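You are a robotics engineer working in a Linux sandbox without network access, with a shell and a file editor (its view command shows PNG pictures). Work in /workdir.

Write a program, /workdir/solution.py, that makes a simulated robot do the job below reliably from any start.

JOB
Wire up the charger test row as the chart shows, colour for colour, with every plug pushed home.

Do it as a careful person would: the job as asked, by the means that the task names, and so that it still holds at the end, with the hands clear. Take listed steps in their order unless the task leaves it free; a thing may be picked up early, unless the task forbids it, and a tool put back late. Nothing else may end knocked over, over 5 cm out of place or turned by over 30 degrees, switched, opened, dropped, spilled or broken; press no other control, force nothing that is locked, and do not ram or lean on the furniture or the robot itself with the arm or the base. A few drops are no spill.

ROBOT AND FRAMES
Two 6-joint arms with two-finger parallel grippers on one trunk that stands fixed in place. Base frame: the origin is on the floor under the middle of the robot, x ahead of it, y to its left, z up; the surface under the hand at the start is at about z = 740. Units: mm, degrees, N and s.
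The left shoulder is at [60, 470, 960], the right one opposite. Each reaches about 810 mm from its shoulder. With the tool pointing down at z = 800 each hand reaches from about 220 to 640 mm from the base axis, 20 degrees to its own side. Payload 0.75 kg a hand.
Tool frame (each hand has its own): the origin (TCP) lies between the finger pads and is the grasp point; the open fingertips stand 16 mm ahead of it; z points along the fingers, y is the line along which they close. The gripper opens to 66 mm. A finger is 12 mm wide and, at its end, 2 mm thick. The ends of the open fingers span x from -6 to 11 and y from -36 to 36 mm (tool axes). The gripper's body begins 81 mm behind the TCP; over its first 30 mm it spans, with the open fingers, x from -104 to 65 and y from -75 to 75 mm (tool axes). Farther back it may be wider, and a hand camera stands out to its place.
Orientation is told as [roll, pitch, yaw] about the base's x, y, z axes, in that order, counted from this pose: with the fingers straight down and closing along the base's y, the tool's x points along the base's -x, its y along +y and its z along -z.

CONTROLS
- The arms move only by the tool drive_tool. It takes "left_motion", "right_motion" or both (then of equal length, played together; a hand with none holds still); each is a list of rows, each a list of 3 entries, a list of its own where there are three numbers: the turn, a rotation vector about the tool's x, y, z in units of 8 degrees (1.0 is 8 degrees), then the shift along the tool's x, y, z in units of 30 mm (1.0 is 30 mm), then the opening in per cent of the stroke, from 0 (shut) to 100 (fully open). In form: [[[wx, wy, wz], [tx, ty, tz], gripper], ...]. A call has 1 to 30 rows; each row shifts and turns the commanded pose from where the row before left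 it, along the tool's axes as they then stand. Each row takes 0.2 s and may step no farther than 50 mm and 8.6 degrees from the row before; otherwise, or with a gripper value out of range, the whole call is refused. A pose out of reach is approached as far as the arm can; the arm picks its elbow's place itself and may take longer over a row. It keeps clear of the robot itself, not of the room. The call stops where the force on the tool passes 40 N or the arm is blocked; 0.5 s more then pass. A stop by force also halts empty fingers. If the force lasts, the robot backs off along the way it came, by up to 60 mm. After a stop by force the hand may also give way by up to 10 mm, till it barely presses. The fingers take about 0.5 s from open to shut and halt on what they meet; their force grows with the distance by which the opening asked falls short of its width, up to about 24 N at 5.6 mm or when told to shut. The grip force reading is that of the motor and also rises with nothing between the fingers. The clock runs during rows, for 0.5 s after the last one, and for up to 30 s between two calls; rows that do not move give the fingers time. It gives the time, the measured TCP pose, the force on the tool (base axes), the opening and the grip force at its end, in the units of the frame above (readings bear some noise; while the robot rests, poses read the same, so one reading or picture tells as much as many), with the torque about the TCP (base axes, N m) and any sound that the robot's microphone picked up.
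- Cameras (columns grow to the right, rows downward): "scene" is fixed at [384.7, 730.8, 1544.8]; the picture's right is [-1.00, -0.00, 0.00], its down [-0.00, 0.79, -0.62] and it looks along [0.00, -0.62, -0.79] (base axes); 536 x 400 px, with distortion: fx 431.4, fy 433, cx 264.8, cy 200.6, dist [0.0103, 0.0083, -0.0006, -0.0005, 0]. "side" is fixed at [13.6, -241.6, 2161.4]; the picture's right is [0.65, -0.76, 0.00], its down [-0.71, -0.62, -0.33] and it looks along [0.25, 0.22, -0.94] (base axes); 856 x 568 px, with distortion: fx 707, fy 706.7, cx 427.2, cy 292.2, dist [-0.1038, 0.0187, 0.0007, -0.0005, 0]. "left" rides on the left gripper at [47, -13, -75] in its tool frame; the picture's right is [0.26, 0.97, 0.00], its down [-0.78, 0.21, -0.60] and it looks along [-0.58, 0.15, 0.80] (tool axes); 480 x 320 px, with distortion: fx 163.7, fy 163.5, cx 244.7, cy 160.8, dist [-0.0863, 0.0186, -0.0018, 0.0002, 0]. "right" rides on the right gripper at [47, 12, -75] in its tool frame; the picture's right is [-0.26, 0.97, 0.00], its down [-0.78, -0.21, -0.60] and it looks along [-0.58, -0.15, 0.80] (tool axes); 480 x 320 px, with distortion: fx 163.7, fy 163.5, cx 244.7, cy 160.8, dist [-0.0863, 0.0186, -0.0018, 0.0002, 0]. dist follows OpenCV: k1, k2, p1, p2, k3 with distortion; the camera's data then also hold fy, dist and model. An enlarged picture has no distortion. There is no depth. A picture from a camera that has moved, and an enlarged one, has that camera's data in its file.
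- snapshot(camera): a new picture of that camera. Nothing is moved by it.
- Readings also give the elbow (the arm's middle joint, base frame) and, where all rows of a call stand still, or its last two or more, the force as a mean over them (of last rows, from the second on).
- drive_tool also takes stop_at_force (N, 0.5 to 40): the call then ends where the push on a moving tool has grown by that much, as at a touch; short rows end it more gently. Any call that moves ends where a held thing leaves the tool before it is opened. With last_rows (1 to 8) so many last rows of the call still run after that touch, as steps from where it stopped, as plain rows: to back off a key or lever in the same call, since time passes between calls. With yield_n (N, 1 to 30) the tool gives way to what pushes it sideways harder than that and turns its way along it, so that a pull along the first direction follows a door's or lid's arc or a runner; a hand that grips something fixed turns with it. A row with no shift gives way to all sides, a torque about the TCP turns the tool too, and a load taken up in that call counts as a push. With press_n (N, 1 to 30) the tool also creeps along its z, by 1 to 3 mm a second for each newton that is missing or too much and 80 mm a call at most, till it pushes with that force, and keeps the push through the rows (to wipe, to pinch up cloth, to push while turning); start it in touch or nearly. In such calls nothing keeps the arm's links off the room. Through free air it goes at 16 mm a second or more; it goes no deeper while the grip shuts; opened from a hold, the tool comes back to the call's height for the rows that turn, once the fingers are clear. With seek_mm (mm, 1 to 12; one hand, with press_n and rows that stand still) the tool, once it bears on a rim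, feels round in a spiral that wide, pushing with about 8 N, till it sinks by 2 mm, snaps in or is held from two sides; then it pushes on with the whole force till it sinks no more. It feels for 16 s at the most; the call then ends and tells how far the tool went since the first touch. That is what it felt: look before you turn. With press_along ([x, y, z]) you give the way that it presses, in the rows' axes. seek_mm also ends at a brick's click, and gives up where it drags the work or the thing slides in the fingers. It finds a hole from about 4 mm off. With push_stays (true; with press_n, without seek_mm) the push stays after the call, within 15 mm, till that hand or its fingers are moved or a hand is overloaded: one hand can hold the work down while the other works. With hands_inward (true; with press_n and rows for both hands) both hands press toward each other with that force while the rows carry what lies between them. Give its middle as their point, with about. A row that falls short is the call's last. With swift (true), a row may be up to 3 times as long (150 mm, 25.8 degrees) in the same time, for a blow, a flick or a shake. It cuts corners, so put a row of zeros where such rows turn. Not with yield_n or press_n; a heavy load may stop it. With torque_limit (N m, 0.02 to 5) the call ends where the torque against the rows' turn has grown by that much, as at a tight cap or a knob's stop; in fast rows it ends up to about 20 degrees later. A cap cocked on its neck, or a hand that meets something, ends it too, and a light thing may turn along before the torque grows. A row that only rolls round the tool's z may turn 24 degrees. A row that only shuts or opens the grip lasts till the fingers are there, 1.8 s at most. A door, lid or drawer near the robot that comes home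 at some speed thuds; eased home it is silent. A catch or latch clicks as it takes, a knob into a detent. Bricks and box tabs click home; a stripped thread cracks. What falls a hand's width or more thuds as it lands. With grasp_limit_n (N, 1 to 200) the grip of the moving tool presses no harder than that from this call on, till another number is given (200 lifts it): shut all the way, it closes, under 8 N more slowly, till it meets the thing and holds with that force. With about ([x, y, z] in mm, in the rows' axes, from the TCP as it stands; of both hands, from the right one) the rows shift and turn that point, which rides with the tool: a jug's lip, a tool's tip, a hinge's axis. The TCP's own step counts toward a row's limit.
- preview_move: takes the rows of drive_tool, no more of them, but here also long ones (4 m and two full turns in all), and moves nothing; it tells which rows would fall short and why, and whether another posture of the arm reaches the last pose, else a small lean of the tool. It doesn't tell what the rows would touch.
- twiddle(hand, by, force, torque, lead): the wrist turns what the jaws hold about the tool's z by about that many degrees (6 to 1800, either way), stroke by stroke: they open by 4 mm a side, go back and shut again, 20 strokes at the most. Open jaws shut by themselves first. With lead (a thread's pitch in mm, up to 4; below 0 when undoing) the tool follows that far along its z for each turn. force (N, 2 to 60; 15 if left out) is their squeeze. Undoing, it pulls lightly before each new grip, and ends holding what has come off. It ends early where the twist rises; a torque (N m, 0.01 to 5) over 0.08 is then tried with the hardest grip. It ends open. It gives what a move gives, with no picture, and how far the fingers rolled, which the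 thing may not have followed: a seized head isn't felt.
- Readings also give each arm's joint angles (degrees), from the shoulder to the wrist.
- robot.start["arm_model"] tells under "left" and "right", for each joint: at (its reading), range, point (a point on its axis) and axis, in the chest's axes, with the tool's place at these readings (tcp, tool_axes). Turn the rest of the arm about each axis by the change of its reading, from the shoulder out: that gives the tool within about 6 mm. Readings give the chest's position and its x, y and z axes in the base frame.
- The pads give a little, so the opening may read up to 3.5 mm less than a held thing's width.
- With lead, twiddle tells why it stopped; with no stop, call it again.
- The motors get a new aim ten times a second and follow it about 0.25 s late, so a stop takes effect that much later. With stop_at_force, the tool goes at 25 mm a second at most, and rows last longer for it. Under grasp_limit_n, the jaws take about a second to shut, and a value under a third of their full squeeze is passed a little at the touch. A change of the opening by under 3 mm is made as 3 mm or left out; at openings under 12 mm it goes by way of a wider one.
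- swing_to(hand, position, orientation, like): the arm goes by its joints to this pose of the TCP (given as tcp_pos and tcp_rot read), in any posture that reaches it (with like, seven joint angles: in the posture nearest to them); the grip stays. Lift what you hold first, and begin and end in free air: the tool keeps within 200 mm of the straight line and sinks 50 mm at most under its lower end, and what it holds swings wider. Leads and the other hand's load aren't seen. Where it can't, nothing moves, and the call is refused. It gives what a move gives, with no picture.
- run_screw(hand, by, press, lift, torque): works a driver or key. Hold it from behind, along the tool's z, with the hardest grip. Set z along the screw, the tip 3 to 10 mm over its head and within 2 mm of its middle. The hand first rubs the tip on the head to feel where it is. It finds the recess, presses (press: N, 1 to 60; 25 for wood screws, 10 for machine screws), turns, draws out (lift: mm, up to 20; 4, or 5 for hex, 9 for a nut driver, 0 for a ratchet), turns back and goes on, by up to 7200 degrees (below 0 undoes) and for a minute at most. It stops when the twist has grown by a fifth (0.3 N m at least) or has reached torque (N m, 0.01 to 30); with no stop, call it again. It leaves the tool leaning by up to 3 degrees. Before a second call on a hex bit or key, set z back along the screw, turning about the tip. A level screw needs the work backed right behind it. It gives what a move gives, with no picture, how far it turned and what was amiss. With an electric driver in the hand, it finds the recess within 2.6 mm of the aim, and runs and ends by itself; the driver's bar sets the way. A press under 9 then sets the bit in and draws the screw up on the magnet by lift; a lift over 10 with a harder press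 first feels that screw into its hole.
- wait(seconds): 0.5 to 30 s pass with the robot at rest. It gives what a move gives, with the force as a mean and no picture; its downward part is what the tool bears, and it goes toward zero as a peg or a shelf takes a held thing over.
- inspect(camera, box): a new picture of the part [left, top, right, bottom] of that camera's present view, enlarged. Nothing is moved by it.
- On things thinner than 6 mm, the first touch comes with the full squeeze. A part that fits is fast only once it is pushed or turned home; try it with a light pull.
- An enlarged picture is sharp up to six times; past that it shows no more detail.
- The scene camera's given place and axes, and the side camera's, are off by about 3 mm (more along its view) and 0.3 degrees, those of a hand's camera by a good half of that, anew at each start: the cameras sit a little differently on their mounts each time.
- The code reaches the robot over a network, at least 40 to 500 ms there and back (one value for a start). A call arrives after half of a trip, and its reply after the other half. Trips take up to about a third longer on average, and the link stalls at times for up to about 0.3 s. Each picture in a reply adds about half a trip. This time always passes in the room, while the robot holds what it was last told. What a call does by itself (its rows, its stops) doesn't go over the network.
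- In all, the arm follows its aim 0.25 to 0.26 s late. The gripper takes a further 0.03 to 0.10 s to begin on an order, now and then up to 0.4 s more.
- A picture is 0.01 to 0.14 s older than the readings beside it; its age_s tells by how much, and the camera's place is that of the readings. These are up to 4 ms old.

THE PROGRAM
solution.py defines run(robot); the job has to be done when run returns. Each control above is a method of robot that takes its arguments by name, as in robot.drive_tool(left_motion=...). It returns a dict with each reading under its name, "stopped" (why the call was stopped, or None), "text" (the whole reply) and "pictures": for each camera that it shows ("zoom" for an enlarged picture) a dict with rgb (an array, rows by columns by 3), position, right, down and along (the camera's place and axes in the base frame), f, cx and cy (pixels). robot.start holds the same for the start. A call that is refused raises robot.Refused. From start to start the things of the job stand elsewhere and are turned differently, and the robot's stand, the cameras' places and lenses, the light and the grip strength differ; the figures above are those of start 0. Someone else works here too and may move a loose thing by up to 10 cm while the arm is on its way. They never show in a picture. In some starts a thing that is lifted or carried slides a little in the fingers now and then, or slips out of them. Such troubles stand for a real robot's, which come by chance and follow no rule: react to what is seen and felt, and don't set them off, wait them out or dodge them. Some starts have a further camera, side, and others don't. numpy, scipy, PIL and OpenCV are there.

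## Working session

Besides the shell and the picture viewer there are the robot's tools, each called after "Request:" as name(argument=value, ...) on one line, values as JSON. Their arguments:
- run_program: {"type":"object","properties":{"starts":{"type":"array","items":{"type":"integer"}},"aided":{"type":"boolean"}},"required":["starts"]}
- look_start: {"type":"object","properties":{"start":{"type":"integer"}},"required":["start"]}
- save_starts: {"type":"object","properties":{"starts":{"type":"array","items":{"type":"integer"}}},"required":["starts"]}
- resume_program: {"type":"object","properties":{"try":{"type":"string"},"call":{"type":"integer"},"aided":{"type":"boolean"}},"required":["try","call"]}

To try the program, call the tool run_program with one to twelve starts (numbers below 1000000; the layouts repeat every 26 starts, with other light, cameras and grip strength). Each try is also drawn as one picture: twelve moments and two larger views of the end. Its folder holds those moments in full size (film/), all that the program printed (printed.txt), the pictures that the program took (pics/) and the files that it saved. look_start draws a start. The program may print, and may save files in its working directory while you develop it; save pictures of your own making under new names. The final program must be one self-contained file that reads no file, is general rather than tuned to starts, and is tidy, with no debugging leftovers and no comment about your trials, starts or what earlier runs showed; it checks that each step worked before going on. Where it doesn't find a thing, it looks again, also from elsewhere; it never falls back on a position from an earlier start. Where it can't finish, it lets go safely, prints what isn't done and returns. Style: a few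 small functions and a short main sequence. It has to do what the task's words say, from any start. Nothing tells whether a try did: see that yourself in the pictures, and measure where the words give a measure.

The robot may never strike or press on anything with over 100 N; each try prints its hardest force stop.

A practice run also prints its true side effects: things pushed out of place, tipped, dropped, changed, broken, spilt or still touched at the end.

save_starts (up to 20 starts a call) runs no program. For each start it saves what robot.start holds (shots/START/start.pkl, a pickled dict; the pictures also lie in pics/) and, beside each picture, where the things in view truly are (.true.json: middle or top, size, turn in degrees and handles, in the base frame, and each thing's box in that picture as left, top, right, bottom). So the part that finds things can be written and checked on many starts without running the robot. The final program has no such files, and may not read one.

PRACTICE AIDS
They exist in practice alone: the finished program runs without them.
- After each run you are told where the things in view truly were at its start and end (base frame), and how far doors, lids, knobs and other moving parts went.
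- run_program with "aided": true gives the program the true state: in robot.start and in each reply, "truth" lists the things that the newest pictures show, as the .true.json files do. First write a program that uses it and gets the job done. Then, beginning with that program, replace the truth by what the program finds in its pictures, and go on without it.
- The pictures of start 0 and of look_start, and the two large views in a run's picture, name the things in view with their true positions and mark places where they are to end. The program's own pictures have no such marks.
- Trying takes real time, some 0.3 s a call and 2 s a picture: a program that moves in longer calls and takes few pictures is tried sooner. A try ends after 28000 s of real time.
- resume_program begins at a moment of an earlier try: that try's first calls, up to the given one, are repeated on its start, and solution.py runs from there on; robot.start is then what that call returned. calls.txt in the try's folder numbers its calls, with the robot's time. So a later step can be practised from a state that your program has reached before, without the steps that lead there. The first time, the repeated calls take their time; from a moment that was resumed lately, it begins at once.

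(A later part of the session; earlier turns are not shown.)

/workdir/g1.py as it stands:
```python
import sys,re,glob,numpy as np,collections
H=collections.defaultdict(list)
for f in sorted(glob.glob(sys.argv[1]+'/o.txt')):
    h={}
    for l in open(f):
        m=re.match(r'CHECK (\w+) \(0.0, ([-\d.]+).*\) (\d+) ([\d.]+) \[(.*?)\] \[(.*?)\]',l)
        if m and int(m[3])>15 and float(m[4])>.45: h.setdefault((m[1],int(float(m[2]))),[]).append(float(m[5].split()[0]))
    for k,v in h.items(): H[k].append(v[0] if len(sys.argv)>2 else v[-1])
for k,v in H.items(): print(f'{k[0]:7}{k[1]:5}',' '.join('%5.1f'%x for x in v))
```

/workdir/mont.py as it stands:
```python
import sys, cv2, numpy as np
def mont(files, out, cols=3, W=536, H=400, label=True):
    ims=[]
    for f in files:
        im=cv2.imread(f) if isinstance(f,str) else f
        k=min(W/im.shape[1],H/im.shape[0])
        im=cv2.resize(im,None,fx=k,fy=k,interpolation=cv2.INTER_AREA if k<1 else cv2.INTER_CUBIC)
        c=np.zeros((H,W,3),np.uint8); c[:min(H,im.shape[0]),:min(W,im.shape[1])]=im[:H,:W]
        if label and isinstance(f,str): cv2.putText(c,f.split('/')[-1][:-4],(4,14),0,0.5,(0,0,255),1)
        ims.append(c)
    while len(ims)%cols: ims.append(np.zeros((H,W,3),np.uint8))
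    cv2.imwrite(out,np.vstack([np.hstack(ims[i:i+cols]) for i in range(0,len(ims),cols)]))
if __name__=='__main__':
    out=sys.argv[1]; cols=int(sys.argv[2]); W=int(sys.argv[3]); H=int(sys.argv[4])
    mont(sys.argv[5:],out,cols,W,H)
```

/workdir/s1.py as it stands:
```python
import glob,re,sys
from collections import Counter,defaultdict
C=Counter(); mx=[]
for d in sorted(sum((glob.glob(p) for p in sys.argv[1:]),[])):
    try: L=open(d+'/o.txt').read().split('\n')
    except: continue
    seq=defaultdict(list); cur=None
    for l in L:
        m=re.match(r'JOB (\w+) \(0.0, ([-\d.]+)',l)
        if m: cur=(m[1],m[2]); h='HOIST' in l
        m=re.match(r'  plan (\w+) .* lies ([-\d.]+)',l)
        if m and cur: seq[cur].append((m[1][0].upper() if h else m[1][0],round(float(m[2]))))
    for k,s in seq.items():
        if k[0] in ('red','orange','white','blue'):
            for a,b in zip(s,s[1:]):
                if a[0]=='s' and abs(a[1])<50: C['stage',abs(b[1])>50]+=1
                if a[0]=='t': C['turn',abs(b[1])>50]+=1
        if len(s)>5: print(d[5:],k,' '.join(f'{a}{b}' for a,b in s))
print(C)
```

Request:
run_program(starts=[106,111,112,113,114,115,116,117,118,119,120,121])

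```text
start 106: the program ran to its end; ended at 6567 s after 4400 calls; force stops 1, the hardest at 40 N; side effects: none; picture: runs/041_start106/film.png
truly, at the start (base frame, mm): red lead middle [425.0, 189.0, 743.0]; red plug middle [472.0, 345.0, 746.0], turned -16.0 degrees; red plug middle [386.0, 31.0, 746.0], turned 169.0 degrees; yellow lead middle [260.0, -217.0, 743.0]; yellow plug middle [330.0, -64.0, 746.0], turned -25.0 degrees; yellow plug middle [190.0, -369.0, 746.0], turned 155.0 degrees; green lead middle [371.0, -4.0, 742.0]; green plug middle [419.0, 308.0, 746.0], turned -8.0 degrees; green plug middle [334.0, -318.0, 746.0], turned 172.0 degrees; black lead middle [347.0, -25.0, 743.0]; black plug middle [360.0, 173.0, 746.0], turned -4.0 degrees; black plug middle [334.0, -224.0, 746.0], turned 176.0 degrees; blue lead middle [247.0, 103.0, 742.0]; blue plug middle [282.0, 417.0, 746.0], turned -7.0 degrees; blue plug middle [212.0, -210.0, 746.0], turned 174.0 degrees; white lead middle [315.0, 165.0, 743.0]
truly, at the end (base frame, mm): red lead middle [412.0, 269.0, 759.0]; red plug middle [502.0, 319.0, 771.0], turned -96.0 degrees; red plug middle [489.0, 195.0, 773.0], turned -96.0 degrees; yellow lead middle [394.0, 88.0, 756.0]; yellow plug middle [485.0, 155.0, 774.0], turned -96.0 degrees; yellow plug middle [469.0, 3.0, 770.0], turned -96.0 degrees; green lead middle [369.0, -99.0, 756.0]; green plug middle [436.0, -314.0, 770.0], turned -95.0 degrees; black lead middle [379.0, -31.0, 756.0]; black plug middle [477.0, 75.0, 774.0], turned -95.0 degrees; black plug middle [456.0, -123.0, 774.0], turned -97.0 degrees; blue lead middle [395.0, 47.0, 765.0]; blue plug middle [496.0, 265.0, 808.0], turned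 -95.0 degrees; blue plug middle [451.0, -164.0, 774.0], turned -95.0 degrees; white lead middle [346.0, -106.0, 780.0]; white plug middle [447.0, -204.0, 774.0], turned 84.0 degrees
Not done: 1 plug(s) of the white lead are not home.

start 111: the program ran to its end; ended at 2907 s after 1684 calls; force stops 22, the hardest at 40 N; side effects: none; picture: runs/041_start111/film.png
truly, at the start (base frame, mm): red lead middle [543.0, 336.0, 743.0]; red plug middle [610.0, 484.0, 746.0], turned -29.0 degrees; red plug middle [486.0, 183.0, 746.0], turned 158.0 degrees; yellow lead middle [396.0, -243.0, 743.0]; yellow plug middle [479.0, -97.0, 746.0], turned -31.0 degrees; yellow plug middle [317.0, -391.0, 746.0], turned 151.0 degrees; green lead middle [383.0, 32.0, 743.0]; green plug middle [455.0, 332.0, 746.0], turned 0.0 degrees; green plug middle [307.0, -268.0, 746.0], turned 174.0 degrees; black lead middle [416.0, 73.0, 743.0]; black plug middle [441.0, 270.0, 746.0], turned -10.0 degrees; black plug middle [400.0, -124.0, 746.0], turned 177.0 degrees; blue lead middle [337.0, 99.0, 743.0]; blue plug middle [319.0, 412.0, 746.0], turned 5.0 degrees; blue plug middle [374.0, -212.0, 746.0], turned -172.0 degrees; white lead middle [393.0, 318.0, 743.0]
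truly, at the end (base frame, mm): red lead middle [461.0, 317.0, 764.0]; red plug middle [552.0, 369.0, 770.0], turned -96.0 degrees; red plug middle [539.0, 244.0, 774.0], turned -95.0 degrees; yellow lead middle [444.0, 138.0, 758.0]; yellow plug middle [519.0, 53.0, 770.0], turned -96.0 degrees; yellow plug middle [535.0, 205.0, 774.0], turned -96.0 degrees; green lead middle [387.0, -33.0, 751.0]; green plug middle [486.0, -263.0, 770.0], turned -97.0 degrees; green plug middle [531.0, 165.0, 774.0], turned -96.0 degrees; black lead middle [422.0, 33.0, 756.0]; black plug middle [506.0, -74.0, 774.0], turned -96.0 degrees; black plug middle [527.0, 125.0, 774.0], turned -96.0 degrees; blue lead middle [407.0, 116.0, 760.0]; blue plug middle [502.0, -113.0, 774.0], turned -96.0 degrees; blue plug middle [546.0, 315.0, 808.0], turned -96.0 degrees; white lead middle [426.0, -67.0, 770.0]

start 112: the program ran to its end; ended at 2922 s after 1759 calls; force stops 9, the hardest at 40 N; side effects: none; picture: runs/041_start112/film.png
truly, at the start (base frame, mm): red lead middle [470.0, 149.0, 743.0]; red plug middle [497.0, 310.0, 746.0], turned -8.0 degrees; red plug middle [442.0, -11.0, 746.0], turned 171.0 degrees; yellow lead middle [349.0, -304.0, 743.0]; yellow plug middle [371.0, -137.0, 746.0], turned -7.0 degrees; yellow plug middle [328.0, -471.0, 746.0], turned 173.0 degrees; green lead middle [316.0, -89.0, 742.0]; green plug middle [362.0, 223.0, 746.0], turned -9.0 degrees; green plug middle [264.0, -401.0, 746.0], turned 171.0 degrees; black lead middle [402.0, -14.0, 743.0]; black plug middle [423.0, 183.0, 749.0], turned -6.0 degrees; black plug middle [382.0, -212.0, 746.0], turned 174.0 degrees; blue lead middle [317.0, 94.0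, 742.0]; blue plug middle [352.0, 408.0, 746.0], turned -6.0 degrees; blue plug middle [280.0, -219.0, 746.0], turned 172.0 degrees; white lead middle [453.0, 257.0, 743.0]
truly, at the end (base frame, mm): red lead middle [462.0, 218.0, 760.0]; red plug middle [552.0, 269.0, 771.0], turned -96.0 degrees; red plug middle [539.0, 144.0, 774.0], turned -95.0 degrees; yellow lead middle [444.0, 36.0, 756.0]; yellow plug middle [518.0, -48.0, 770.0], turned -94.0 degrees; yellow plug middle [535.0, 105.0, 774.0], turned -95.0 degrees; green lead middle [385.0, -135.0, 752.0]; green plug middle [486.0, -363.0, 770.0], turned -97.0 degrees; green plug middle [531.0, 65.0, 774.0], turned -95.0 degrees; black lead middle [424.0, -71.0, 756.0]; black plug middle [505.0, -173.0, 774.0], turned -98.0 degrees; black plug middle [527.0, 26.0, 774.0], turned -97.0 degrees; blue lead middle [404.0, 11.0, 760.0]; blue plug middle [546.0, 215.0, 808.0], turned -96.0 degrees; blue plug middle [501.0, -214.0, 774.0], turned -96.0 degrees; white lead middle [426.0, -164.0, 771.0]

start 113: the program ran to its end; ended at 3032 s after 1914 calls; force stops 15, the hardest at 42 N; side effects: none; picture: runs/041_start113/film.png
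truly, at the start (base frame, mm): red lead middle [473.0, 357.0, 743.0]; red plug middle [481.0, 520.0, 746.0], turned -3.0 degrees; red plug middle [464.0, 194.0, 746.0], turned 177.0 degrees; yellow lead middle [355.0, -152.0, 743.0]; yellow plug middle [337.0, 15.0, 746.0], turned 8.0 degrees; yellow plug middle [370.0, -319.0, 746.0], turned -175.0 degrees; green lead middle [339.0, 58.0, 742.0]; green plug middle [328.0, 371.0, 746.0], turned -4.0 degrees; green plug middle [343.0, -257.0, 746.0], turned -179.0 degrees; black lead middle [419.0, 164.0, 743.0]; black plug middle [416.0, 361.0, 746.0], turned 11.0 degrees; black plug middle [397.0, -33.0, 746.0], turned 172.0 degrees; blue lead middle [340.0, 243.0, 743.0]; blue plug middle [397.0, 552.0, 746.0], turned -13.0 degrees; blue plug middle [269.0, -63.0, 746.0], turned 168.0 degrees; white lead middle [421.0, 264.0, 743.0]
truly, at the end (base frame, mm): red lead middle [461.0, 366.0, 759.0]; red plug middle [552.0, 419.0, 769.0], turned -97.0 degrees; red plug middle [539.0, 294.0, 774.0], turned -96.0 degrees; yellow lead middle [443.0, 186.0, 761.0]; yellow plug middle [519.0, 103.0, 770.0], turned -96.0 degrees; yellow plug middle [535.0, 255.0, 774.0], turned -96.0 degrees; green lead middle [385.0, 13.0, 752.0]; green plug middle [531.0, 215.0, 774.0], turned -95.0 degrees; green plug middle [486.0, -213.0, 770.0], turned -97.0 degrees; black lead middle [422.0, 88.0, 756.0]; black plug middle [526.0, 175.0, 774.0], turned -95.0 degrees; black plug middle [506.0, -23.0, 774.0], turned -98.0 degrees; blue lead middle [408.0, 170.0, 756.0]; blue plug middle [546.0, 365.0, 807.0], turned -95.0 degrees; blue plug middle [501.0, -63.0, 774.0], turned -97.0 degrees; white lead middle [450.0, -45.0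, 764.0]

start 114: the program ran to its end; ended at 3927 s after 2187 calls; force stops 14, the hardest at 40 N; side effects: test yellow lead b on the floor; picture: runs/041_start114/film.png
truly, at the start (base frame, mm): red lead middle [441.0, 304.0, 743.0]; red plug middle [474.0, 463.0, 746.0], turned -12.0 degrees; red plug middle [408.0, 144.0, 746.0], turned 168.0 degrees; yellow lead middle [254.0, -107.0, 743.0]; yellow plug middle [315.0, 50.0, 746.0], turned -19.0 degrees; yellow plug middle [186.0, -261.0, 746.0], turned 155.0 degrees; green lead middle [332.0, 65.0, 743.0]; green plug middle [409.0, 371.0, 746.0], turned -14.0 degrees; green plug middle [256.0, -241.0, 746.0], turned 166.0 degrees; black lead middle [346.0, 135.0, 743.0]; black plug middle [360.0, 330.0, 746.0], turned -10.0 degrees; black plug middle [328.0, -61.0, 746.0], turned 164.0 degrees; blue lead middle [254.0, 145.0, 742.0]; blue plug middle [298.0, 457.0, 746.0], turned -8.0 degrees; blue plug middle [209.0, -167.0, 746.0], turned 172.0 degrees; white lead middle [322.0, 352.0, 743.0]
truly, at the end (base frame, mm): red lead middle [421.0, 331.0, 782.0]; red plug middle [502.0, 418.0, 770.0], turned -93.0 degrees; red plug middle [489.0, 294.0, 765.0], turned -95.0 degrees; yellow lead middle [68.0, -241.0, 16.0]; yellow plug middle [-82.0, -222.0, 55.0], turned -115.0 degrees; yellow plug middle [203.0, -165.0, 6.0], turned 140.0 degrees; green lead middle [355.0, 36.0, 758.0]; green plug middle [480.0, 215.0, 774.0], turned -46.0 degrees; green plug middle [436.0, -213.0, 770.0], turned -97.0 degrees; black lead middle [373.0, 87.0, 757.0]; black plug middle [456.0, -24.0, 774.0], turned -96.0 degrees; black plug middle [476.0, 176.0, 774.0], turned -98.0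 degrees; blue lead middle [355.0, 170.0, 761.0]; blue plug middle [496.0, 365.0, 807.0], turned -96.0 degrees; blue plug middle [451.0, -64.0, 775.0], turned -96.0 degrees; white lead middle [378.0, -12.0, 769.0]
Not done: 2 plug(s) of the yellow lead are not home.

start 115: the program ran to its end; ended at 2614 s after 1444 calls; force stops 4, the hardest at 40 N; side effects: none; picture: runs/041_start115/film.png
truly, at the start (base frame, mm): red lead middle [475.0, 325.0, 744.0]; red plug middle [519.0, 482.0, 746.0], turned -16.0 degrees; red plug middle [424.0, 171.0, 747.0], turned 159.0 degrees; yellow lead middle [326.0, -187.0, 743.0]; yellow plug middle [323.0, -19.0, 746.0], turned 1.0 degrees; yellow plug middle [329.0, -355.0, 746.0], turned -179.0 degrees; green lead middle [310.0, 2.0, 742.0]; green plug middle [370.0, 312.0, 746.0], turned -11.0 degrees; green plug middle [250.0, -308.0, 746.0], turned 169.0 degrees; black lead middle [358.0, -14.0, 743.0]; black plug middle [369.0, 185.0, 746.0], turned -3.0 degrees; black plug middle [347.0, -212.0, 746.0], turned 177.0 degrees; blue lead middle [225.0, 46.0, 742.0]; blue plug middle [268.0, 359.0, 746.0], turned -8.0 degrees; blue plug middle [182.0, -266.0, 746.0], turned 172.0 degrees; white lead middle [441.0, 228.0, 743.0]
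truly, at the end (base frame, mm): red lead middle [412.0, 320.0, 763.0]; red plug middle [489.0, 245.0, 775.0], turned -96.0 degrees; red plug middle [502.0, 369.0, 770.0], turned -96.0 degrees; yellow lead middle [395.0, 137.0, 756.0]; yellow plug middle [469.0, 52.0, 770.0], turned -96.0 degrees; yellow plug middle [485.0, 205.0, 774.0], turned -95.0 degrees; green lead middle [338.0, -34.0, 750.0]; green plug middle [436.0, -263.0, 770.0], turned -97.0 degrees; green plug middle [481.0, 165.0, 773.0], turned -95.0 degrees; black lead middle [371.0, 33.0, 759.0]; black plug middle [456.0, -74.0, 774.0], turned -96.0 degrees; black plug middle [477.0, 125.0, 774.0], turned -95.0 degrees; blue lead middle [354.0, 115.0, 762.0]; blue plug middle [497.0, 315.0, 808.0], turned -96.0 degrees; blue plug middle [451.0, -114.0, 775.0], turned -96.0 degrees; white lead middle [377.0, -65.0, 767.0]

start 116: the program ran to its end; ended at 3390 s after 1839 calls; force stops 9, the hardest at 40 N; side effects: none; picture: runs/041_start116/film.png
truly, at the start (base frame, mm): red lead middle [503.0, 218.0, 743.0]; red plug middle [502.0, 381.0, 746.0], turned 1.0 degrees; red plug middle [496.0, 55.0, 746.0], turned 174.0 degrees; yellow lead middle [431.0, -208.0, 743.0]; yellow plug middle [439.0, -40.0, 746.0], turned -3.0 degrees; yellow plug middle [423.0, -375.0, 746.0], turned 177.0 degrees; green lead middle [381.0, -95.0, 742.0]; green plug middle [412.0, 219.0, 746.0], turned -6.0 degrees; green plug middle [348.0, -409.0, 746.0], turned 174.0 degrees; black lead middle [520.0, 65.0, 743.0]; black plug middle [567.0, 258.0, 746.0], turned -14.0 degrees; black plug middle [457.0, -122.0, 746.0], turned 161.0 degrees; blue lead middle [385.0, 51.0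, 743.0]; blue plug middle [401.0, 366.0, 746.0], turned -3.0 degrees; blue plug middle [396.0, -263.0, 746.0], turned -168.0 degrees; white lead middle [437.0, 293.0, 743.0]
truly, at the end (base frame, mm): red lead middle [513.0, 268.0, 757.0]; red plug middle [602.0, 319.0, 770.0], turned -96.0 degrees; red plug middle [589.0, 195.0, 774.0], turned -96.0 degrees; yellow lead middle [494.0, 88.0, 756.0]; yellow plug middle [585.0, 155.0, 774.0], turned -96.0 degrees; yellow plug middle [569.0, 3.0, 770.0], turned -97.0 degrees; green lead middle [439.0, -91.0, 757.0]; green plug middle [536.0, -313.0, 770.0], turned 86.0 degrees; green plug middle [581.0, 115.0, 774.0], turned -77.0 degrees; black lead middle [473.0, -27.0, 756.0]; black plug middle [555.0, -124.0, 775.0], turned -95.0 degrees; black plug middle [576.0, 75.0, 774.0], turned -93.0 degrees; blue lead middle [450.0, 64.0, 764.0]; blue plug middle [596.0, 265.0, 808.0], turned -96.0 degrees; blue plug middle [550.0, -162.0, 775.0], turned -99.0 degrees; white lead middle [474.0, -120.0, 771.0]

start 117: the program ran to its end; ended at 3138 s after 1908 calls; force stops 14, the hardest at 40 N; side effects: none; picture: runs/041_start117/film.png
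truly, at the start (base frame, mm): red lead middle [514.0, 186.0, 743.0]; red plug middle [534.0, 347.0, 746.0], turned -7.0 degrees; red plug middle [493.0, 24.0, 746.0], turned 173.0 degrees; yellow lead middle [335.0, -298.0, 743.0]; yellow plug middle [349.0, -130.0, 746.0], turned -5.0 degrees; yellow plug middle [322.0, -465.0, 746.0], turned 175.0 degrees; green lead middle [313.0, -106.0, 743.0]; green plug middle [376.0, 202.0, 747.0], turned -17.0 degrees; green plug middle [261.0, -418.0, 746.0], turned 171.0 degrees; black lead middle [416.0, -129.0, 743.0]; black plug middle [435.0, 69.0, 746.0], turned -5.0 degrees; black plug middle [398.0, -327.0, 746.0], turned 175.0 degrees; blue lead middle [352.0, 97.0, 744.0]; blue plug middle [428.0, 399.0, 746.0], turned -14.0 degrees; blue plug middle [263.0, -201.0, 746.0], turned 172.0 degrees; white lead middle [355.0, 179.0, 743.0]
truly, at the end (base frame, mm): red lead middle [461.0, 216.0, 762.0]; red plug middle [551.0, 269.0, 769.0], turned -96.0 degrees; red plug middle [539.0, 144.0, 774.0], turned -95.0 degrees; yellow lead middle [444.0, 37.0, 756.0]; yellow plug middle [535.0, 105.0, 774.0], turned -95.0 degrees; yellow plug middle [519.0, -47.0, 769.0], turned -96.0 degrees; green lead middle [389.0, -128.0, 753.0]; green plug middle [486.0, -363.0, 770.0], turned -97.0 degrees; green plug middle [531.0, 65.0, 774.0], turned -95.0 degrees; black lead middle [423.0, -66.0, 759.0]; black plug middle [506.0, -173.0, 774.0], turned -97.0 degrees; black plug middle [527.0, 25.0, 774.0], turned -95.0 degrees; blue lead middle [410.0, 18.0, 757.0]; blue plug middle [501.0, -214.0, 774.0], turned -97.0 degrees; blue plug middle [546.0, 215.0, 808.0], turned -96.0 degrees; white lead middle [442.0, -204.0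, 774.0]

start 118: the program ran to its end; ended at 2369 s after 1582 calls; force stops 8, the hardest at 40 N; side effects: none; picture: runs/041_start118/film.png
truly, at the start (base frame, mm): red lead middle [536.0, 357.0, 743.0]; red plug middle [573.0, 516.0, 746.0], turned -13.0 degrees; red plug middle [499.0, 198.0, 746.0], turned 167.0 degrees; yellow lead middle [417.0, -156.0, 743.0]; yellow plug middle [411.0, 12.0, 746.0], turned -6.0 degrees; yellow plug middle [433.0, -323.0, 746.0], turned -177.0 degrees; green lead middle [367.0, 43.0, 742.0]; green plug middle [396.0, 357.0, 746.0], turned -5.0 degrees; green plug middle [338.0, -272.0, 746.0], turned 175.0 degrees; black lead middle [448.0, 144.0, 743.0]; black plug middle [469.0, 341.0, 746.0], turned -5.0 degrees; black plug middle [429.0, -53.0, 746.0], turned 176.0 degrees; blue lead middle [356.0, 200.0, 742.0]; blue plug middle [406.0, 511.0, 746.0], turned -9.0 degrees; blue plug middle [306.0, -112.0, 746.0], turned 171.0 degrees; white lead middle [455.0, 309.0, 743.0]
truly, at the end (base frame, mm): red lead middle [513.0, 369.0, 756.0]; red plug middle [602.0, 419.0, 769.0], turned -97.0 degrees; red plug middle [589.0, 295.0, 773.0], turned -96.0 degrees; yellow lead middle [491.0, 177.0, 772.0]; yellow plug middle [569.0, 102.0, 770.0], turned -95.0 degrees; yellow plug middle [585.0, 254.0, 774.0], turned -94.0 degrees; green lead middle [499.0, -39.0, 766.0]; green plug middle [536.0, -214.0, 770.0], turned -96.0 degrees; green plug middle [581.0, 214.0, 774.0], turned -93.0 degrees; black lead middle [472.0, 83.0, 757.0]; black plug middle [556.0, -23.0, 774.0], turned -98.0 degrees; black plug middle [576.0, 175.0, 774.0], turned -94.0 degrees; blue lead middle [452.0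, 162.0, 759.0]; blue plug middle [596.0, 364.0, 807.0], turned -93.0 degrees; blue plug middle [551.0, -63.0, 774.0], turned -97.0 degrees; white lead middle [479.0, -14.0, 766.0]

start 119: the program ran to its end; ended at 2953 s after 1591 calls; force stops 3, the hardest at 40 N; side effects: none; picture: runs/041_start119/film.png
truly, at the start (base frame, mm): red lead middle [423.0, 151.0, 743.0]; red plug middle [433.0, 314.0, 746.0], turned -4.0 degrees; red plug middle [413.0, -12.0, 746.0], turned 176.0 degrees; yellow lead middle [285.0, -305.0, 743.0]; yellow plug middle [334.0, -145.0, 746.0], turned -11.0 degrees; yellow plug middle [261.0, -466.0, 746.0], turned -170.0 degrees; green lead middle [284.0, -118.0, 743.0]; green plug middle [272.0, 197.0, 746.0], turned 3.0 degrees; green plug middle [301.0, -432.0, 746.0], turned -173.0 degrees; black lead middle [400.0, -132.0, 743.0]; black plug middle [456.0, 59.0, 746.0], turned -16.0 degrees; black plug middle [345.0, -323.0, 746.0], turned 164.0 degrees; blue lead middle [234.0, 83.0, 742.0]; blue plug middle [260.0, 398.0, 746.0], turned -5.0 degrees; blue plug middle [209.0, -231.0, 746.0], turned 175.0 degrees; white lead middle [311.0, 114.0, 743.0]
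truly, at the end (base frame, mm): red lead middle [412.0, 219.0, 762.0]; red plug middle [489.0, 145.0, 775.0], turned -96.0 degrees; red plug middle [502.0, 269.0, 771.0], turned -97.0 degrees; yellow lead middle [394.0, 41.0, 762.0]; yellow plug middle [469.0, -46.0, 770.0], turned -99.0 degrees; yellow plug middle [485.0, 104.0, 775.0], turned -95.0 degrees; green lead middle [344.0, -126.0, 751.0]; green plug middle [481.0, 65.0, 774.0], turned -95.0 degrees; green plug middle [436.0, -363.0, 770.0], turned -97.0 degrees; black lead middle [373.0, -63.0, 755.0]; black plug middle [477.0, 25.0, 774.0], turned -96.0 degrees; black plug middle [456.0, -174.0, 774.0], turned -96.0 degrees; blue lead middle [355.0, 9.0, 761.0]; blue plug middle [496.0, 215.0, 808.0], turned -94.0 degrees; blue plug middle [451.0, -214.0, 774.0], turned -96.0 degrees; white lead middle [375.0, -165.0, 773.0]

start 120: the program ran to its end; ended at 3206 s after 2081 calls; force stops 18, the hardest at 40 N; side effects: none; picture: runs/041_start120/film.png
truly, at the start (base frame, mm): red lead middle [485.0, 193.0, 743.0]; red plug middle [526.0, 351.0, 746.0], turned -16.0 degrees; red plug middle [442.0, 35.0, 746.0], turned 162.0 degrees; yellow lead middle [331.0, -337.0, 743.0]; yellow plug middle [333.0, -170.0, 746.0], turned -1.0 degrees; yellow plug middle [326.0, -505.0, 746.0], turned 175.0 degrees; green lead middle [394.0, -123.0, 743.0]; green plug middle [472.0, 182.0, 746.0], turned -15.0 degrees; green plug middle [316.0, -427.0, 746.0], turned 173.0 degrees; black lead middle [372.0, -68.0, 745.0]; black plug middle [409.0, 126.0, 746.0], turned -8.0 degrees; black plug middle [306.0, -254.0, 747.0], turned 148.0 degrees; blue lead middle [252.0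, -161.0, 742.0]; blue plug middle [257.0, 155.0, 746.0], turned -1.0 degrees; blue plug middle [247.0, -476.0, 746.0], turned 179.0 degrees; white lead middle [397.0, 126.0, 743.0]
truly, at the end (base frame, mm): red lead middle [413.0, 169.0, 760.0]; red plug middle [489.0, 95.0, 774.0], turned -96.0 degrees; red plug middle [502.0, 219.0, 770.0], turned -96.0 degrees; yellow lead middle [394.0, -11.0, 758.0]; yellow plug middle [485.0, 55.0, 774.0], turned -96.0 degrees; yellow plug middle [469.0, -97.0, 770.0], turned -96.0 degrees; green lead middle [341.0, -177.0, 751.0]; green plug middle [436.0, -413.0, 771.0], turned -97.0 degrees; green plug middle [481.0, 14.0, 774.0], turned -94.0 degrees; black lead middle [375.0, -110.0, 756.0]; black plug middle [456.0, -224.0, 774.0], turned -96.0 degrees; black plug middle [477.0, -25.0, 774.0], turned -96.0 degrees; blue lead middle [355.0, -33.0, 761.0]; blue plug middle [496.0, 165.0, 808.0], turned -94.0 degrees; blue plug middle [451.0, -263.0, 774.0], turned -98.0 degrees; white lead middle [402.0, -229.0, 783.0]

start 121: the program ran to its end; ended at 3761 s after 2326 calls; force stops 17, the hardest at 40 N; side effects: none; picture: runs/041_start121/film.png
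truly, at the start (base frame, mm): red lead middle [471.0, 199.0, 744.0]; red plug middle [446.0, 360.0, 747.0], turned 6.0 degrees; red plug middle [519.0, 45.0, 746.0], turned -153.0 degrees; yellow lead middle [357.0, -262.0, 743.0]; yellow plug middle [372.0, -94.0, 746.0], turned -6.0 degrees; yellow plug middle [343.0, -429.0, 746.0], turned 175.0 degrees; green lead middle [375.0, -47.0, 742.0]; green plug middle [363.0, 268.0, 746.0], turned 1.0 degrees; green plug middle [381.0, -362.0, 746.0], turned -178.0 degrees; black lead middle [457.0, -51.0, 743.0]; black plug middle [517.0, 138.0, 746.0], turned -17.0 degrees; black plug middle [397.0, -241.0, 746.0], turned 163.0 degrees; blue lead middle [293.0, -118.0, 742.0]; blue plug middle [310.0, 197.0, 746.0], turned -3.0 degrees; blue plug middle [276.0, -433.0, 746.0], turned 177.0 degrees; white lead middle [443.0, 254.0, 743.0]
truly, at the end (base frame, mm): red lead middle [463.0, 218.0, 760.0]; red plug middle [539.0, 144.0, 774.0], turned -95.0 degrees; red plug middle [552.0, 269.0, 770.0], turned -96.0 degrees; yellow lead middle [443.0, 35.0, 760.0]; yellow plug middle [535.0, 105.0, 774.0], turned -95.0 degrees; yellow plug middle [519.0, -47.0, 770.0], turned -97.0 degrees; green lead middle [390.0, -135.0, 750.0]; green plug middle [531.0, 66.0, 774.0], turned -97.0 degrees; green plug middle [486.0, -363.0, 770.0], turned -96.0 degrees; black lead middle [422.0, -65.0, 755.0]; black plug middle [505.0, -173.0, 774.0], turned -96.0 degrees; black plug middle [526.0, 25.0, 774.0], turned -94.0 degrees; blue lead middle [403.0, 13.0, 761.0]; blue plug middle [545.0, 215.0, 808.0], turned -94.0 degrees; blue plug middle [501.0, -213.0, 774.0], turned -97.0 degrees; white lead middle [438.0, -173.0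, 777.0]
```

```bash
cd /workdir; grep -H "^END" runs/041*/o.txt | cut -c1-120; python3 s1.py 'runs/041*'; for d in runs/041*; do echo -n "$d: "; sed -n '/FORCED/,$p' $d/o.txt | grep -E "^JOB|^HOME|^RESEAT|^LOST|SETBACK" | awk '{k=$1; if(k=="JOB"){printf "| %s %s%s", $2,$4, ($0~/HOIST/?"H":"")} else printf " %s", k}' | cut -c1-600; echo; done; python3 g1.py 'runs/041*' | tail -14
```

```text
runs/041_start106/o.txt:END 13 {'white': [(0.0, -27.0, 68.0)]} real 3599.7984795570374
runs/041_start111/o.txt:END 14 {} real 1614.834945678711
runs/041_start112/o.txt:END 14 {} real 1621.231277704239
runs/041_start113/o.txt:END 14 {} real 1706.0621020793915
runs/041_start114/o.txt:END 12 {'yellow': [(0.0, 179.5, 33.9), (0.0, 27.0, 29.9)]} real 1998.0931401252747
runs/041_start115/o.txt:END 14 {} real 1410.864891052246
runs/041_start116/o.txt:END 14 {} real 1758.1582412719727
runs/041_start117/o.txt:END 14 {} real 1768.9874322414398
runs/041_start118/o.txt:END 14 {} real 1425.3022236824036
runs/041_start119/o.txt:END 14 {} real 1572.502361536026
runs/041_start120/o.txt:END 14 {} real 1802.1805787086487
runs/041_start121/o.txt:END 14 {} real 2010.4068405628204
041_start106 ('white', '-179.5') S0 i2 s0 S-9 i0 S-26 i-39 i-35 t90 t90 i0 S3 S-22 T-51 i-1
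041_start106 ('white', '-27.0') i0 i-20 s-20 s-20 s-18 s-18 s-18 S0 s0 s-1 s-13 s-13 s-14 s-14 s-13 S0 s-4 s0 i30 s-9 s-26 i-25 s0 S0 s0 s-49
041_start106 ('green', '139.5') S0 i2 s3 s5 s1 s-4 i1
041_start113 ('white', '-179.5') S0 i1 i0 s0 s-1 i0
041_start114 ('green', '-292.0') S1 S2 s-1 s1 s0 i-8
041_start117 ('black', '99.5') I-1 I-2 S0 I1 i2 i-1
041_start118 ('green', '139.5') s0 i1 i0 s0 S0 i2
041_start120 ('orange', '-219.5') I0 s1 S-1 i0 i0 i-1
041_start121 ('orange', '-219.5') S0 i-21 i-16 t74 t90 t-58 i-35 I0
041_start121 ('white', '-27.0') S0 t-54 t-54 t-50 i-48 t-89 t65 I0
Counter({('stage', False): 37, ('turn', False): 8, ('turn', True): 7})
runs/041_start106:  LOST| green -292.0, RESEATED LOST| green -292.0,| green -292.0,H| green -292.0, HOME| green 139.5, LOST| green 139.5, LOST| green 139.5,| green 139.5,| green 139.5, HOME| white -179.5,H| white -179.5,| white -179.5, HOME| white -27.0,| white -27.0,H| white -179.5,| white -179.5,| white -179.5, SETBACK| white -179.5,| white -27.0,| white -179.5,H| white -179.5,H| white -179.5,H| white -179.5, HOME| white -27.0,

runs/041_start111:  LOST| red 346.0, RESEATED| white -27.0, RESEATED| blue -139.5, RESEATED LOST| red 346.0,| red 346.0,H HOME| red 219.5, HOME

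runs/041_start112:  LOST| green 139.5, RESEATED LOST| green 139.5,| green 139.5,H| green 139.5, HOME| green -292.0, HOME

runs/041_start113:  LOST| red 346.0, RESEATED| black -99.5, RESEATED LOST| red 346.0,| red 346.0,H HOME| red 219.5,| red 219.5, HOME

runs/041_start114: 
runs/041_start115:  LOST LOST| yellow 27.0, RESEATED| blue -139.5, RESEATED LOST| blue -139.5, HOME

runs/041_start116:  LOST| green -292.0, RESEATED LOST| green -292.0,| green -292.0,H| green -292.0, HOME| green 139.5,| green 139.5, HOME

runs/041_start117:  LOST| red 346.0, RESEATED LOST| red 346.0,| red 346.0,H HOME LOST| black 99.5, RESEATED| red 219.5, HOME

runs/041_start118:  LOST| green 139.5, RESEATED LOST| green 139.5,| green 139.5,H| green -292.0, HOME| green 139.5, HOME

runs/041_start119:  LOST| yellow 27.0, RESEATED| orange -219.5, RESEATED LOST| yellow 27.0,| yellow 27.0,H HOME| yellow 179.5, HOME

runs/041_start120:  LOST| white -179.5, RESEATED| green 139.5, RESEATED LOST| white -179.5, HOME

runs/041_start121:  LOST LOST| black 99.5, SETBACK| yellow 27.0, RESEATED LOST| yellow 27.0,| yellow 27.0,H| yellow 27.0, HOME| yellow 179.5, HOME

orange  -346   0.2   0.2   0.0   0.3  -0.3  -0.4   0.3   0.3   0.3   0.1   0.7   0.2
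black    -99  -0.2  -0.2  -0.5   0.0   0.0  -0.2  -0.3  -0.1  -0.4  -0.2  -0.6  -0.4
orange  -219  -0.6  -0.1  -0.2   0.3   0.1  -0.4  -0.1  -0.0   0.2   0.5  -0.0   0.4
yellow    27   0.1   0.2   0.1  -0.8  -0.0  -0.4  -0.2   0.2  -0.2  -0.4  -0.3
red      219  -0.2  -0.0  -0.0  -0.0  -0.2  -0.5   0.2   0.3  -0.5  -0.2   0.5   0.4
yellow   179  -0.2  -0.2  -0.4  -0.1  -0.3  -0.3  -0.2  -0.2  -0.1  -0.3   0.3
black     99  -0.1  -0.3  -0.1  -0.5  -0.1  -0.5   0.2   0.4  -0.0   0.2   0.4   0.1
red      346  -0.2  -0.5  -0.7  -1.0  -0.5  -0.6  -0.1  -1.4  -0.5  -0.2   0.4   0.3
blue     292   0.3   0.5   0.3  -0.0   0.3   0.7   0.6   0.3  -0.1   0.7   0.5  -0.8
green    139  -0.5  -0.0   0.1  -0.4  -0.5  -0.6   0.2  -0.1  -0.2  -0.2   0.3  -0.1
white    -27  -0.0   0.1   0.1  -0.1   0.1  -0.2   0.2  -0.5  -0.0   0.2   0.1  -0.1
blue    -139   0.2   0.3   0.2   0.3   0.1   0.2  -0.7   0.3   0.3   0.3   0.1   0.2
white   -179   0.1  -0.2  -0.2  -0.1  -0.1   0.0  -0.2  -0.2  -0.0  -0.1  -0.4  -0.2
green   -292  -0.3  -0.3  -0.3  -0.1  -0.2  -0.5  -0.1  -0.0  -0.2  -0.6  -0.2  -0.2
```

```bash
cd /workdir && grep -n -E "^JOB|^HOME|^RESEAT|^LOST|SETBACK|thud|FORCED|CHECK red|pop" runs/041_start114/o.txt | cut -c1-170 | head -120
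```

```text
49:JOB orange (0.0, -219.5, 33.9) [-90.8 -19.8   6. ] [ 0.  0. 80.] ('HOIST', 'right', '[ -60. -159.    6.] [ 0.  0. 90.]') try 0 t 117.0 call 60
106:HOME orange (0.0, -219.5, 33.9)
107:JOB orange (0.0, -346.0, 68.0) False None try 0 t 228.7 call 121
112:JOB orange (0.0, -346.0, 68.0) [ -79.8 -463.2    6. ] [  0.   0. -60.] None try 0 t 234.8 call 125
154:HOME orange (0.0, -346.0, 68.0)
186:JOB black (0.0, -99.5, 33.9) [-146.2  241.8    6. ] [ 0.  0. 90.] ('HOIST', 'left', '[ -82.5 -143.1    6. ] [  0.   0. -80.]') try 0 t 356.3 call 199
228:HOME black (0.0, -99.5, 33.9)
231:JOB black (0.0, 99.5, 33.9) False None try 0 t 441.8 call 247
238:JOB black (0.0, 99.5, 33.9) [-135.8  207.8    6. ] [ 0.  0. 80.] None try 0 t 451.9 call 253
279:HOME black (0.0, 99.5, 33.9)
314:JOB white (0.0, -179.5, 33.9) [-171.8   93.8    6. ] [  0.   0. -80.] ('HOIST', 'left', '[ -61.6 -225.4    6. ] [  0.   0. -70.]') try 0 t 579.1 call 329
370:JOB white (0.0, -179.5, 33.9) [-134.8 -155.8    6. ] [   0.    0. -120.] None try 1 t 703.0 call 393
421:JOB white (0.0, -179.5, 33.9) [-108.8 -153.8    6. ] [   0.    0. -100.] None try 2 t 812.5 call 451
464:HOME white (0.0, -179.5, 33.9)
473:JOB white (0.0, -27.0, 68.0) [-194.2   62.2    6. ] [  0.   0. 100.] None try 0 t 910.2 call 507
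533:  HEARD pop left 1007.4
567:HOME white (0.0, -27.0, 68.0)
577:LOST white (0.0, -27.0, 68.0) -1.7
586:JOB white (0.0, -27.0, 68.0) [-14.7 -27.1  68.3] [0.2 1.2 0.2] None try 1 t 1073.0 call 614
595:RESEATED white (0.0, -27.0, 68.0)
627:JOB red (0.0, 219.5, 33.9) [-78.8  63.8   6. ] [  0.   0. -90.] ('HOIST', 'left', '[-60.  163.4   6. ] [  0.   0. -90.]') try 0 t 1155.1 call 658
644:  SETBACK outer another lead has come up with the plug
681:JOB red (0.0, 346.0, 29.9) [-45.8 384.8   6. ] [ 0.  0. 80.] ('HOIST', 'left', '[-75.  456.6   6. ] [ 0.  0. 90.]') try 0 t 1256.8 call 715
744:JOB red (0.0, 346.0, 29.9) [-98.2 438.8   6. ] [ 0.  0. 60.] None try 1 t 1401.6 call 790
784:HOME red (0.0, 346.0, 29.9)
789:JOB red (0.0, 219.5, 33.9) [-106.8  111.2    6. ] [  0.   0. -60.] None try 1 t 1470.7 call 837
807:JOB red (0.0, 219.5, 33.9) [-183.8  201.8    6. ] [  0.   0. -70.] None try 2 t 1508.7 call 858
844:HOME red (0.0, 219.5, 33.9)
885:JOB yellow (0.0, 27.0, 29.9) [-160.2  -44.2    6. ] [ 0.  0. 80.] ('HOIST', 'left', '[-62.8 -41.9   6. ] [  0.   0. -70.]') try 0 t 1645.8 call 938
929:JOB yellow (0.0, 27.0, 29.9) [-177.2  -94.2    6. ] [ 0.  0. 80.] ('HOIST', 'left', '[-62.8 -41.9   6. ] [  0.   0. -70.]') try 1 t 1745.6 call 987
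970:JOB yellow (0.0, 179.5, 33.9) [-178.8 -150.8    6. ] [ 0.  0. 90.] ('HOIST', 'left', '[-62.8 401.9   6. ] [ 0.  0. 70.]') try 0 t 1835.9 call 1034
982:  HEARD thud, thud right 1869.7
1009:JOB yellow (0.0, 179.5, 33.9) False None try 1 t 1925.5 call 1080
1058:JOB green (0.0, -292.0, 29.9) [-102.8  289.2    6. ] [ 0.  0. 90.] ('HOIST', 'left', '[-197.9 -332.1    6. ] [   0.    0. -100.]') try 0 t 2023.4 call 1131
1070:  HEARD pop left 2050.1
1072:  SETBACK stopped in row 7 (left hand): the force on the tool passed its limit at 40 N (the readings are from after the stop); the commanded pose is now the measured
1083:CHECK red (0.0, 346.0, 29.9) 43 0.83 [-2.56 -1.33  4.2 ] [-18.9   2.4   4.3]
1086:CHECK red (0.0, 346.0, 29.9) 48 0.89 [-2.19 -1.31  1.27] [-22.    2.1   4.4]
1087:LOST red (0.0, 346.0, 29.9) -2.4
1090:CHECK red (0.0, 219.5, 33.9) 46 0.85 [-2.96 -2.31  0.85] [20.4 -2.2  2.8]
1093:CHECK red (0.0, 219.5, 33.9) 30 0.54 [-0.27 -0.05 -1.08] [-0.2  1.   1.7]
1094:LOST red (0.0, 219.5, 33.9) -1.3
1107:JOB red (0.0, 219.5, 33.9) [-14.3 219.5  32.8] [-0.2  1.   1.7] None try 3 t 2093.4 call 1170
1127:RESEATED red (0.0, 219.5, 33.9)
1128:JOB red (0.0, 346.0, 29.9) [-15.4 344.7  31.2] [-22.    2.1   4.4] None try 2 t 2133.3 call 1195
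1148:RESEATED red (0.0, 346.0, 29.9)
1183:JOB green (0.0, -292.0, 29.9) [-179.2 -167.2    6. ] [  0.   0. -90.] ('HOIST', 'left', '[-180.  -341.5    6. ] [  0.   0. -90.]') try 1 t 2235.7 call 1253
1248:JOB green (0.0, -292.0, 29.9) [-147.8 -210.8    6. ] [   0.    0. -120.] None try 2 t 2386.3 call 1329
1297:JOB green (0.0, -292.0, 29.9) [-122.2 -203.2    6. ] [   0.    0. -120.] None try 3 t 2502.2 call 1386
1353:JOB green (0.0, -292.0, 29.9) [-114.8 -204.8    6. ] [   0.    0. -110.] None try 4 t 2617.0 call 1450
1406:JOB green (0.0, 139.5, 33.9) [-175.2  205.2    6. ] [  0.   0. 110.] None try 0 t 2722.7 call 1510
1444:HOME green (0.0, 139.5, 33.9)
1451:JOB green (0.0, -292.0, 29.9) [-101.2 -281.8    6. ] [  0.   0. -80.] None try 5 t 2802.7 call 1559
1495:HOME green (0.0, -292.0, 29.9)
1530:JOB blue (0.0, 292.0, 68.0) [-219.8  364.2    6. ] [ 0.  0. 90.] None try 0 t 2950.7 call 1645
1572:HOME blue (0.0, 292.0, 68.0)
1577:JOB blue (0.0, -139.5, 33.9) [-240.8 -244.2    6. ] [  0.   0. -90.] None try 0 t 3032.8 call 1696
1585:  SETBACK outer the plug is not as it was
1586:JOB blue (0.0, -139.5, 33.9) [-240.8 -242.2    6. ] [  0.   0. -90.] None try 1 t 3052.4 call 1705
1641:HOME blue (0.0, -139.5, 33.9)
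1680:JOB yellow (0.0, 179.5, 33.9) False None try 7 t 3220.0 call 1808
1721:JOB yellow (0.0, 179.5, 33.9) False None try 13 t 3298.7 call 1850
1770:JOB yellow (0.0, 179.5, 33.9) False None try 19 t 3402.5 call 1906
1815:JOB yellow (0.0, 179.5, 33.9) False None try 25 t 3493.1 call 1955
1862:JOB yellow (0.0, 27.0, 29.9) False None try 2 t 3583.3 call 2005
1913:JOB yellow (0.0, 27.0, 29.9) False None try 8 t 3696.2 call 2063
1956:JOB yellow (0.0, 27.0, 29.9) False None try 14 t 3784.1 call 2110
2005:JOB yellow (0.0, 27.0, 29.9) False None try 20 t 3880.0 call 2163
2016:CHECK red (0.0, 346.0, 29.9) 46 0.87 [-0.45 -1.07  1.93] [-6.7  0.5  3.4]
2020:CHECK red (0.0, 219.5, 33.9) 46 0.82 [-2.65 -2.15 -0.51] [24.5 -3.6  2.7]
2023:CHECK red (0.0, 219.5, 33.9) 36 0.64 [-0.18  0.46 -1.29] [-0.6  0.1  2.4]
```

```bash
cd /workdir && sed -n '880,1008p;1058,1080p' runs/041_start114/o.txt | grep -v -E "^    (l|g|p) |look |^    \[d[0-9]*\]$" | cut -c1-170; ls runs/041_start114/f*.jpg | tr '\n' ' '
```

```text
   hoist? 179.5 [-160.25  -44.25] left stage 11.5 2.0 [-62.8 401.9   6. ] [ 0.  0. 70.]
   hoist? 27.0 [-160.25  -44.25] left stage 11.5 1.3 [-62.8 -41.9   6. ] [  0.   0. -70.]
   hoist? 179.5 [-160.25  -44.25] right stage 11.5 4.1 [-179.5  157.3    6. ] [  0.   0. 100.]
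   hoist? 27.0 [-160.25  -44.25] right stage 11.5 14.6 [ -53.7 -516.7    6. ] [  0.   0. -60.]
JOB yellow (0.0, 27.0, 29.9) [-160.2  -44.2    6. ] [ 0.  0. 80.] ('HOIST', 'left', '[-62.8 -41.9   6. ] [  0.   0. -70.]') try 0 t 1645.8 call 938
  sight yellow [-160.7  -40.7    4.1] [-0.9  3.  77.5] 40 0.78 merit 22.3 under -2.5
  plan stage left 0.03 (20, 0) lies -0.9 clutter 13 36
  tug yellow [-197.2 -162.8    2.2] [ 0.  0. 72.] right 1.146035615234991 by [-15.53 -57.96   0.  ]
    [d220] map {'red': 0, 'yellow': 2, 'green': 2, 'black': 0, 'blue': 2, 'white': 0, 'orange': 0}
  lowered [-0.56 -0.09  4.97] [-0.63  1.03  1.22]
  opening 2.5
   hoist? 179.5 [-177.25  -94.25] right stage 11.1 4.1 [-179.5  137.3    6. ] [  0.   0. 100.]
   hoist? 179.5 [-177.25  -94.25] left stage 11.3 2.0 [-62.8 401.9   6. ] [ 0.  0. 70.]
   hoist? 27.0 [-177.25  -94.25] right stage 11.6 14.6 [ -53.7 -516.7    6. ] [  0.   0. -60.]
   hoist? 27.0 [-177.25  -94.25] left stage 11.8 1.3 [-62.8 -41.9   6. ] [  0.   0. -70.]
JOB yellow (0.0, 27.0, 29.9) [-177.2  -94.2    6. ] [ 0.  0. 80.] ('HOIST', 'left', '[-62.8 -41.9   6. ] [  0.   0. -70.]') try 1 t 1745.6 call 987
  sight yellow [-179.   -96.5    3.7] [ 0.2  2.  77. ] 45 0.85 merit 26.7 under -2.7
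  plan stage left 0.26 (5, 0) lies 0.2 clutter 12 38
  tug yellow [-210.8 -209.2    2.2] [ 0.  0. 66.] right 1.724695591131846 by [ 15.53 -57.96   0.  ]
    [d237] map {'red': 0, 'yellow': 1, 'green': 2, 'black': 0, 'blue': 2, 'white': 0, 'orange': 1}
  lowered [ 0.64 -0.06  4.44] [-1.44 -0.67  1.5 ]
  opening 2.9
   hoist? 179.5 [-178.75 -150.75] right stage 8.9 4.1 [-179.5  137.3    6. ] [  0.   0. 100.]
   hoist? 27.0 [-178.75 -150.75] right stage 9.9 13.6 [ -53.7 -496.7    6. ] [  0.   0. -60.]
   hoist? 179.5 [-178.75 -150.75] left stage 10.1 2.0 [-62.8 401.9   6. ] [ 0.  0. 70.]
   hoist? 27.0 [-178.75 -150.75] left stage 11.1 1.2 [-62.8 -61.9   6. ] [  0.   0. -70.]
JOB yellow (0.0, 179.5, 33.9) [-178.8 -150.8    6. ] [ 0.  0. 90.] ('HOIST', 'left', '[-62.8 401.9   6. ] [ 0.  0. 70.]') try 0 t 1835.9 call 1034
  sight yellow [-178.1 -150.9    7.2] [-3.1 -1.  90.2] 31 0.6 merit 13.1 under 0.8
  plan stage left 1.6 (20, 0) lies -3.1 clutter 13 13
  tug yellow [-206.2 -306.8    2.2] [ 0.  0. 78.] right 2.4971981684366864 by [-15.53 -57.96   0.  ]
    [d252] map {'red': 0, 'yellow': 1, 'green': 2, 'black': 0, 'blue': 2, 'white': 0, 'orange': 0}
  lowered [0.27 0.77 4.42] [-0.53 -0.99  0.6 ]
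  opening 2.9
  HEARD thud, thud right 1869.7
JOB green (0.0, -292.0, 29.9) [-102.8  289.2    6. ] [ 0.  0. 90.] ('HOIST', 'left', '[-197.9 -332.1    6. ] [   0.    0. -100.]') try 0 t 2023.4 call 1131
  sight green [-102.3  289.3    4.4] [ 1.1  0.  82.4] 50 0.96 merit 30.7 under -1.6
  plan stage left 0.04 (20, 0) lies 1.1 clutter 0 0
  sight green [-102.   289.3    5.8] [ 1.   1.3 82.3] 49 0.96 merit 26.8 under -0.5
  lowered [-1.61  1.25  0.62] [-0.37 -1.    0.66]
  held green [-0.9  0.  13.3] [ 179.7  -19.8 -179.3] 21 0.95 merit 12.4 open 10.9 moved [ 1.11  0.52  1.19 -0.65 -0.37 -1.01]
  HEARD pop left 2050.1
STOP left stopped in row 7 (left hand): the force on the tool passed its limit at 40 N (the readings are from after the stop); the commanded pose is now the measured one 
  SETBACK stopped in row 7 (left hand): the force on the tool passed its limit at 40 N (the readings are from after the stop); the commanded pose is now the measured one
  lay down [-100.     0.     7.8] [ 0.  0. 30.] twist 0.020081289930459434
  lowered [-0.93  0.42 -0.11] [ 3.63 -1.    1.63]
  lagging [ 7.   -7.05 18.75]
  lagging [ 7.   -6.65 18.15]
runs/041_start114/f019.jpg runs/041_start114/f020.jpg runs/041_start114/f045.jpg runs/041_start114/f046.jpg runs/041_start114/f073.jpg runs/041_start114/f074.jpg runs/041_start114/f165.jpg runs/041_start114/f166.jpg runs/041_start114/f318.jpg runs/041_start114/f319.jpg 
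```

```bash
cd /workdir && R=runs/041_start114; ls $R/d252* $R/d220* $R/d25[3-5]*; python3 mont.py /tmp/m.png 3 600 400 $R/d220_* $R/d252_* $R/d251_* $R/d253_* $R/d254_* $R/f166.jpg $R/f318.jpg $R/end_scene.jpg $R/end_side.jpg; grep -n "EDGE" src/*.py | cut -c1-140; sed -n '1083,1148p' $R/o.txt | grep -E "^\s+\[d" | tr -d '\n'; sed -n '2016,2030p' $R/o.txt | cut -c1-100
```

```text
runs/041_start114/d220_map.png
runs/041_start114/d252_map.png
runs/041_start114/d253_pinch.jpg
runs/041_start114/d254_survey.jpg
runs/041_start114/d255_survey.jpg
src/job.py:6:WEDGE = 6.0                                             # an opening that neither pinches nor gathers cords
src/job.py:312:    perilous = np.maximum(0, EDGE + 20 - tail) * (len(cell.open_sockets(colour)) == 2)
src/job.py:372:    feet = np.maximum(np.linspace(end, plug[:3, 3], 11)[1:] * [1, 1, 0], [EDGE + 110, -np.inf, 0])
src/job.py:402:    perilous = sum(np.maximum(0, EDGE + 115 - p[:, 0]) for p in (ends, spots))
src/job.py:626:    arm.grip = WEDGE
src/job.py:747:    way.arm.grip = WEDGE
src/model.py:15:EDGE = -305.0                           # the x of the bench's front edge
src/model.py:147:ROW_EDGES = row_edges()
src/model.py:151:    points, tangents, across, normals, steps, unseen, weights = ROW_EDGES
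src/vision.py:288:        inland = np.minimum(x - EDGE - 8, apply(row, self.POINTS)[..., 0] - STAND[1][0] + 14)
    [d293]    [d294]    [d295]    [d296]    [d297]    [d298]    [d299]    [d300]CHECK red (0.0, 346.0, 29.9) 46 0.87 [-0.45 -1.07  1.93] [-6.7  0.5  3.4]
CHECK blue (0.0, 292.0, 68.0) 53 0.95 [ 0.34 -0.3  -0.81] [-0.3  0.1 -0.1]
  look [-22.   152.83  33.9 ] left
    [d617]
CHECK red (0.0, 219.5, 33.9) 46 0.82 [-2.65 -2.15 -0.51] [24.5 -3.6  2.7]
  look [-14.  219.5  33.9] left
    [d618]
CHECK red (0.0, 219.5, 33.9) 36 0.64 [-0.18  0.46 -1.29] [-0.6  0.1  2.4]
CHECK green (0.0, 139.5, 33.9) 50 0.93 [-0.46  0.51  0.2 ] [-3.1  0.1  0.5]
CHECK black (0.0, 99.5, 33.9) 53 0.98 [-0.14  1.24 -0.68] [-2.6  0.8 -2.7]
  look [-22. -27.  68.] left
    [d619]
CHECK white (0.0, -27.0, 68.0) 52 0.96 [ 0.06  0.04 -0.06] [ 1.   1.9 -0.7]
  look [ -22.  -159.5   33.9] right
    [d620]
```

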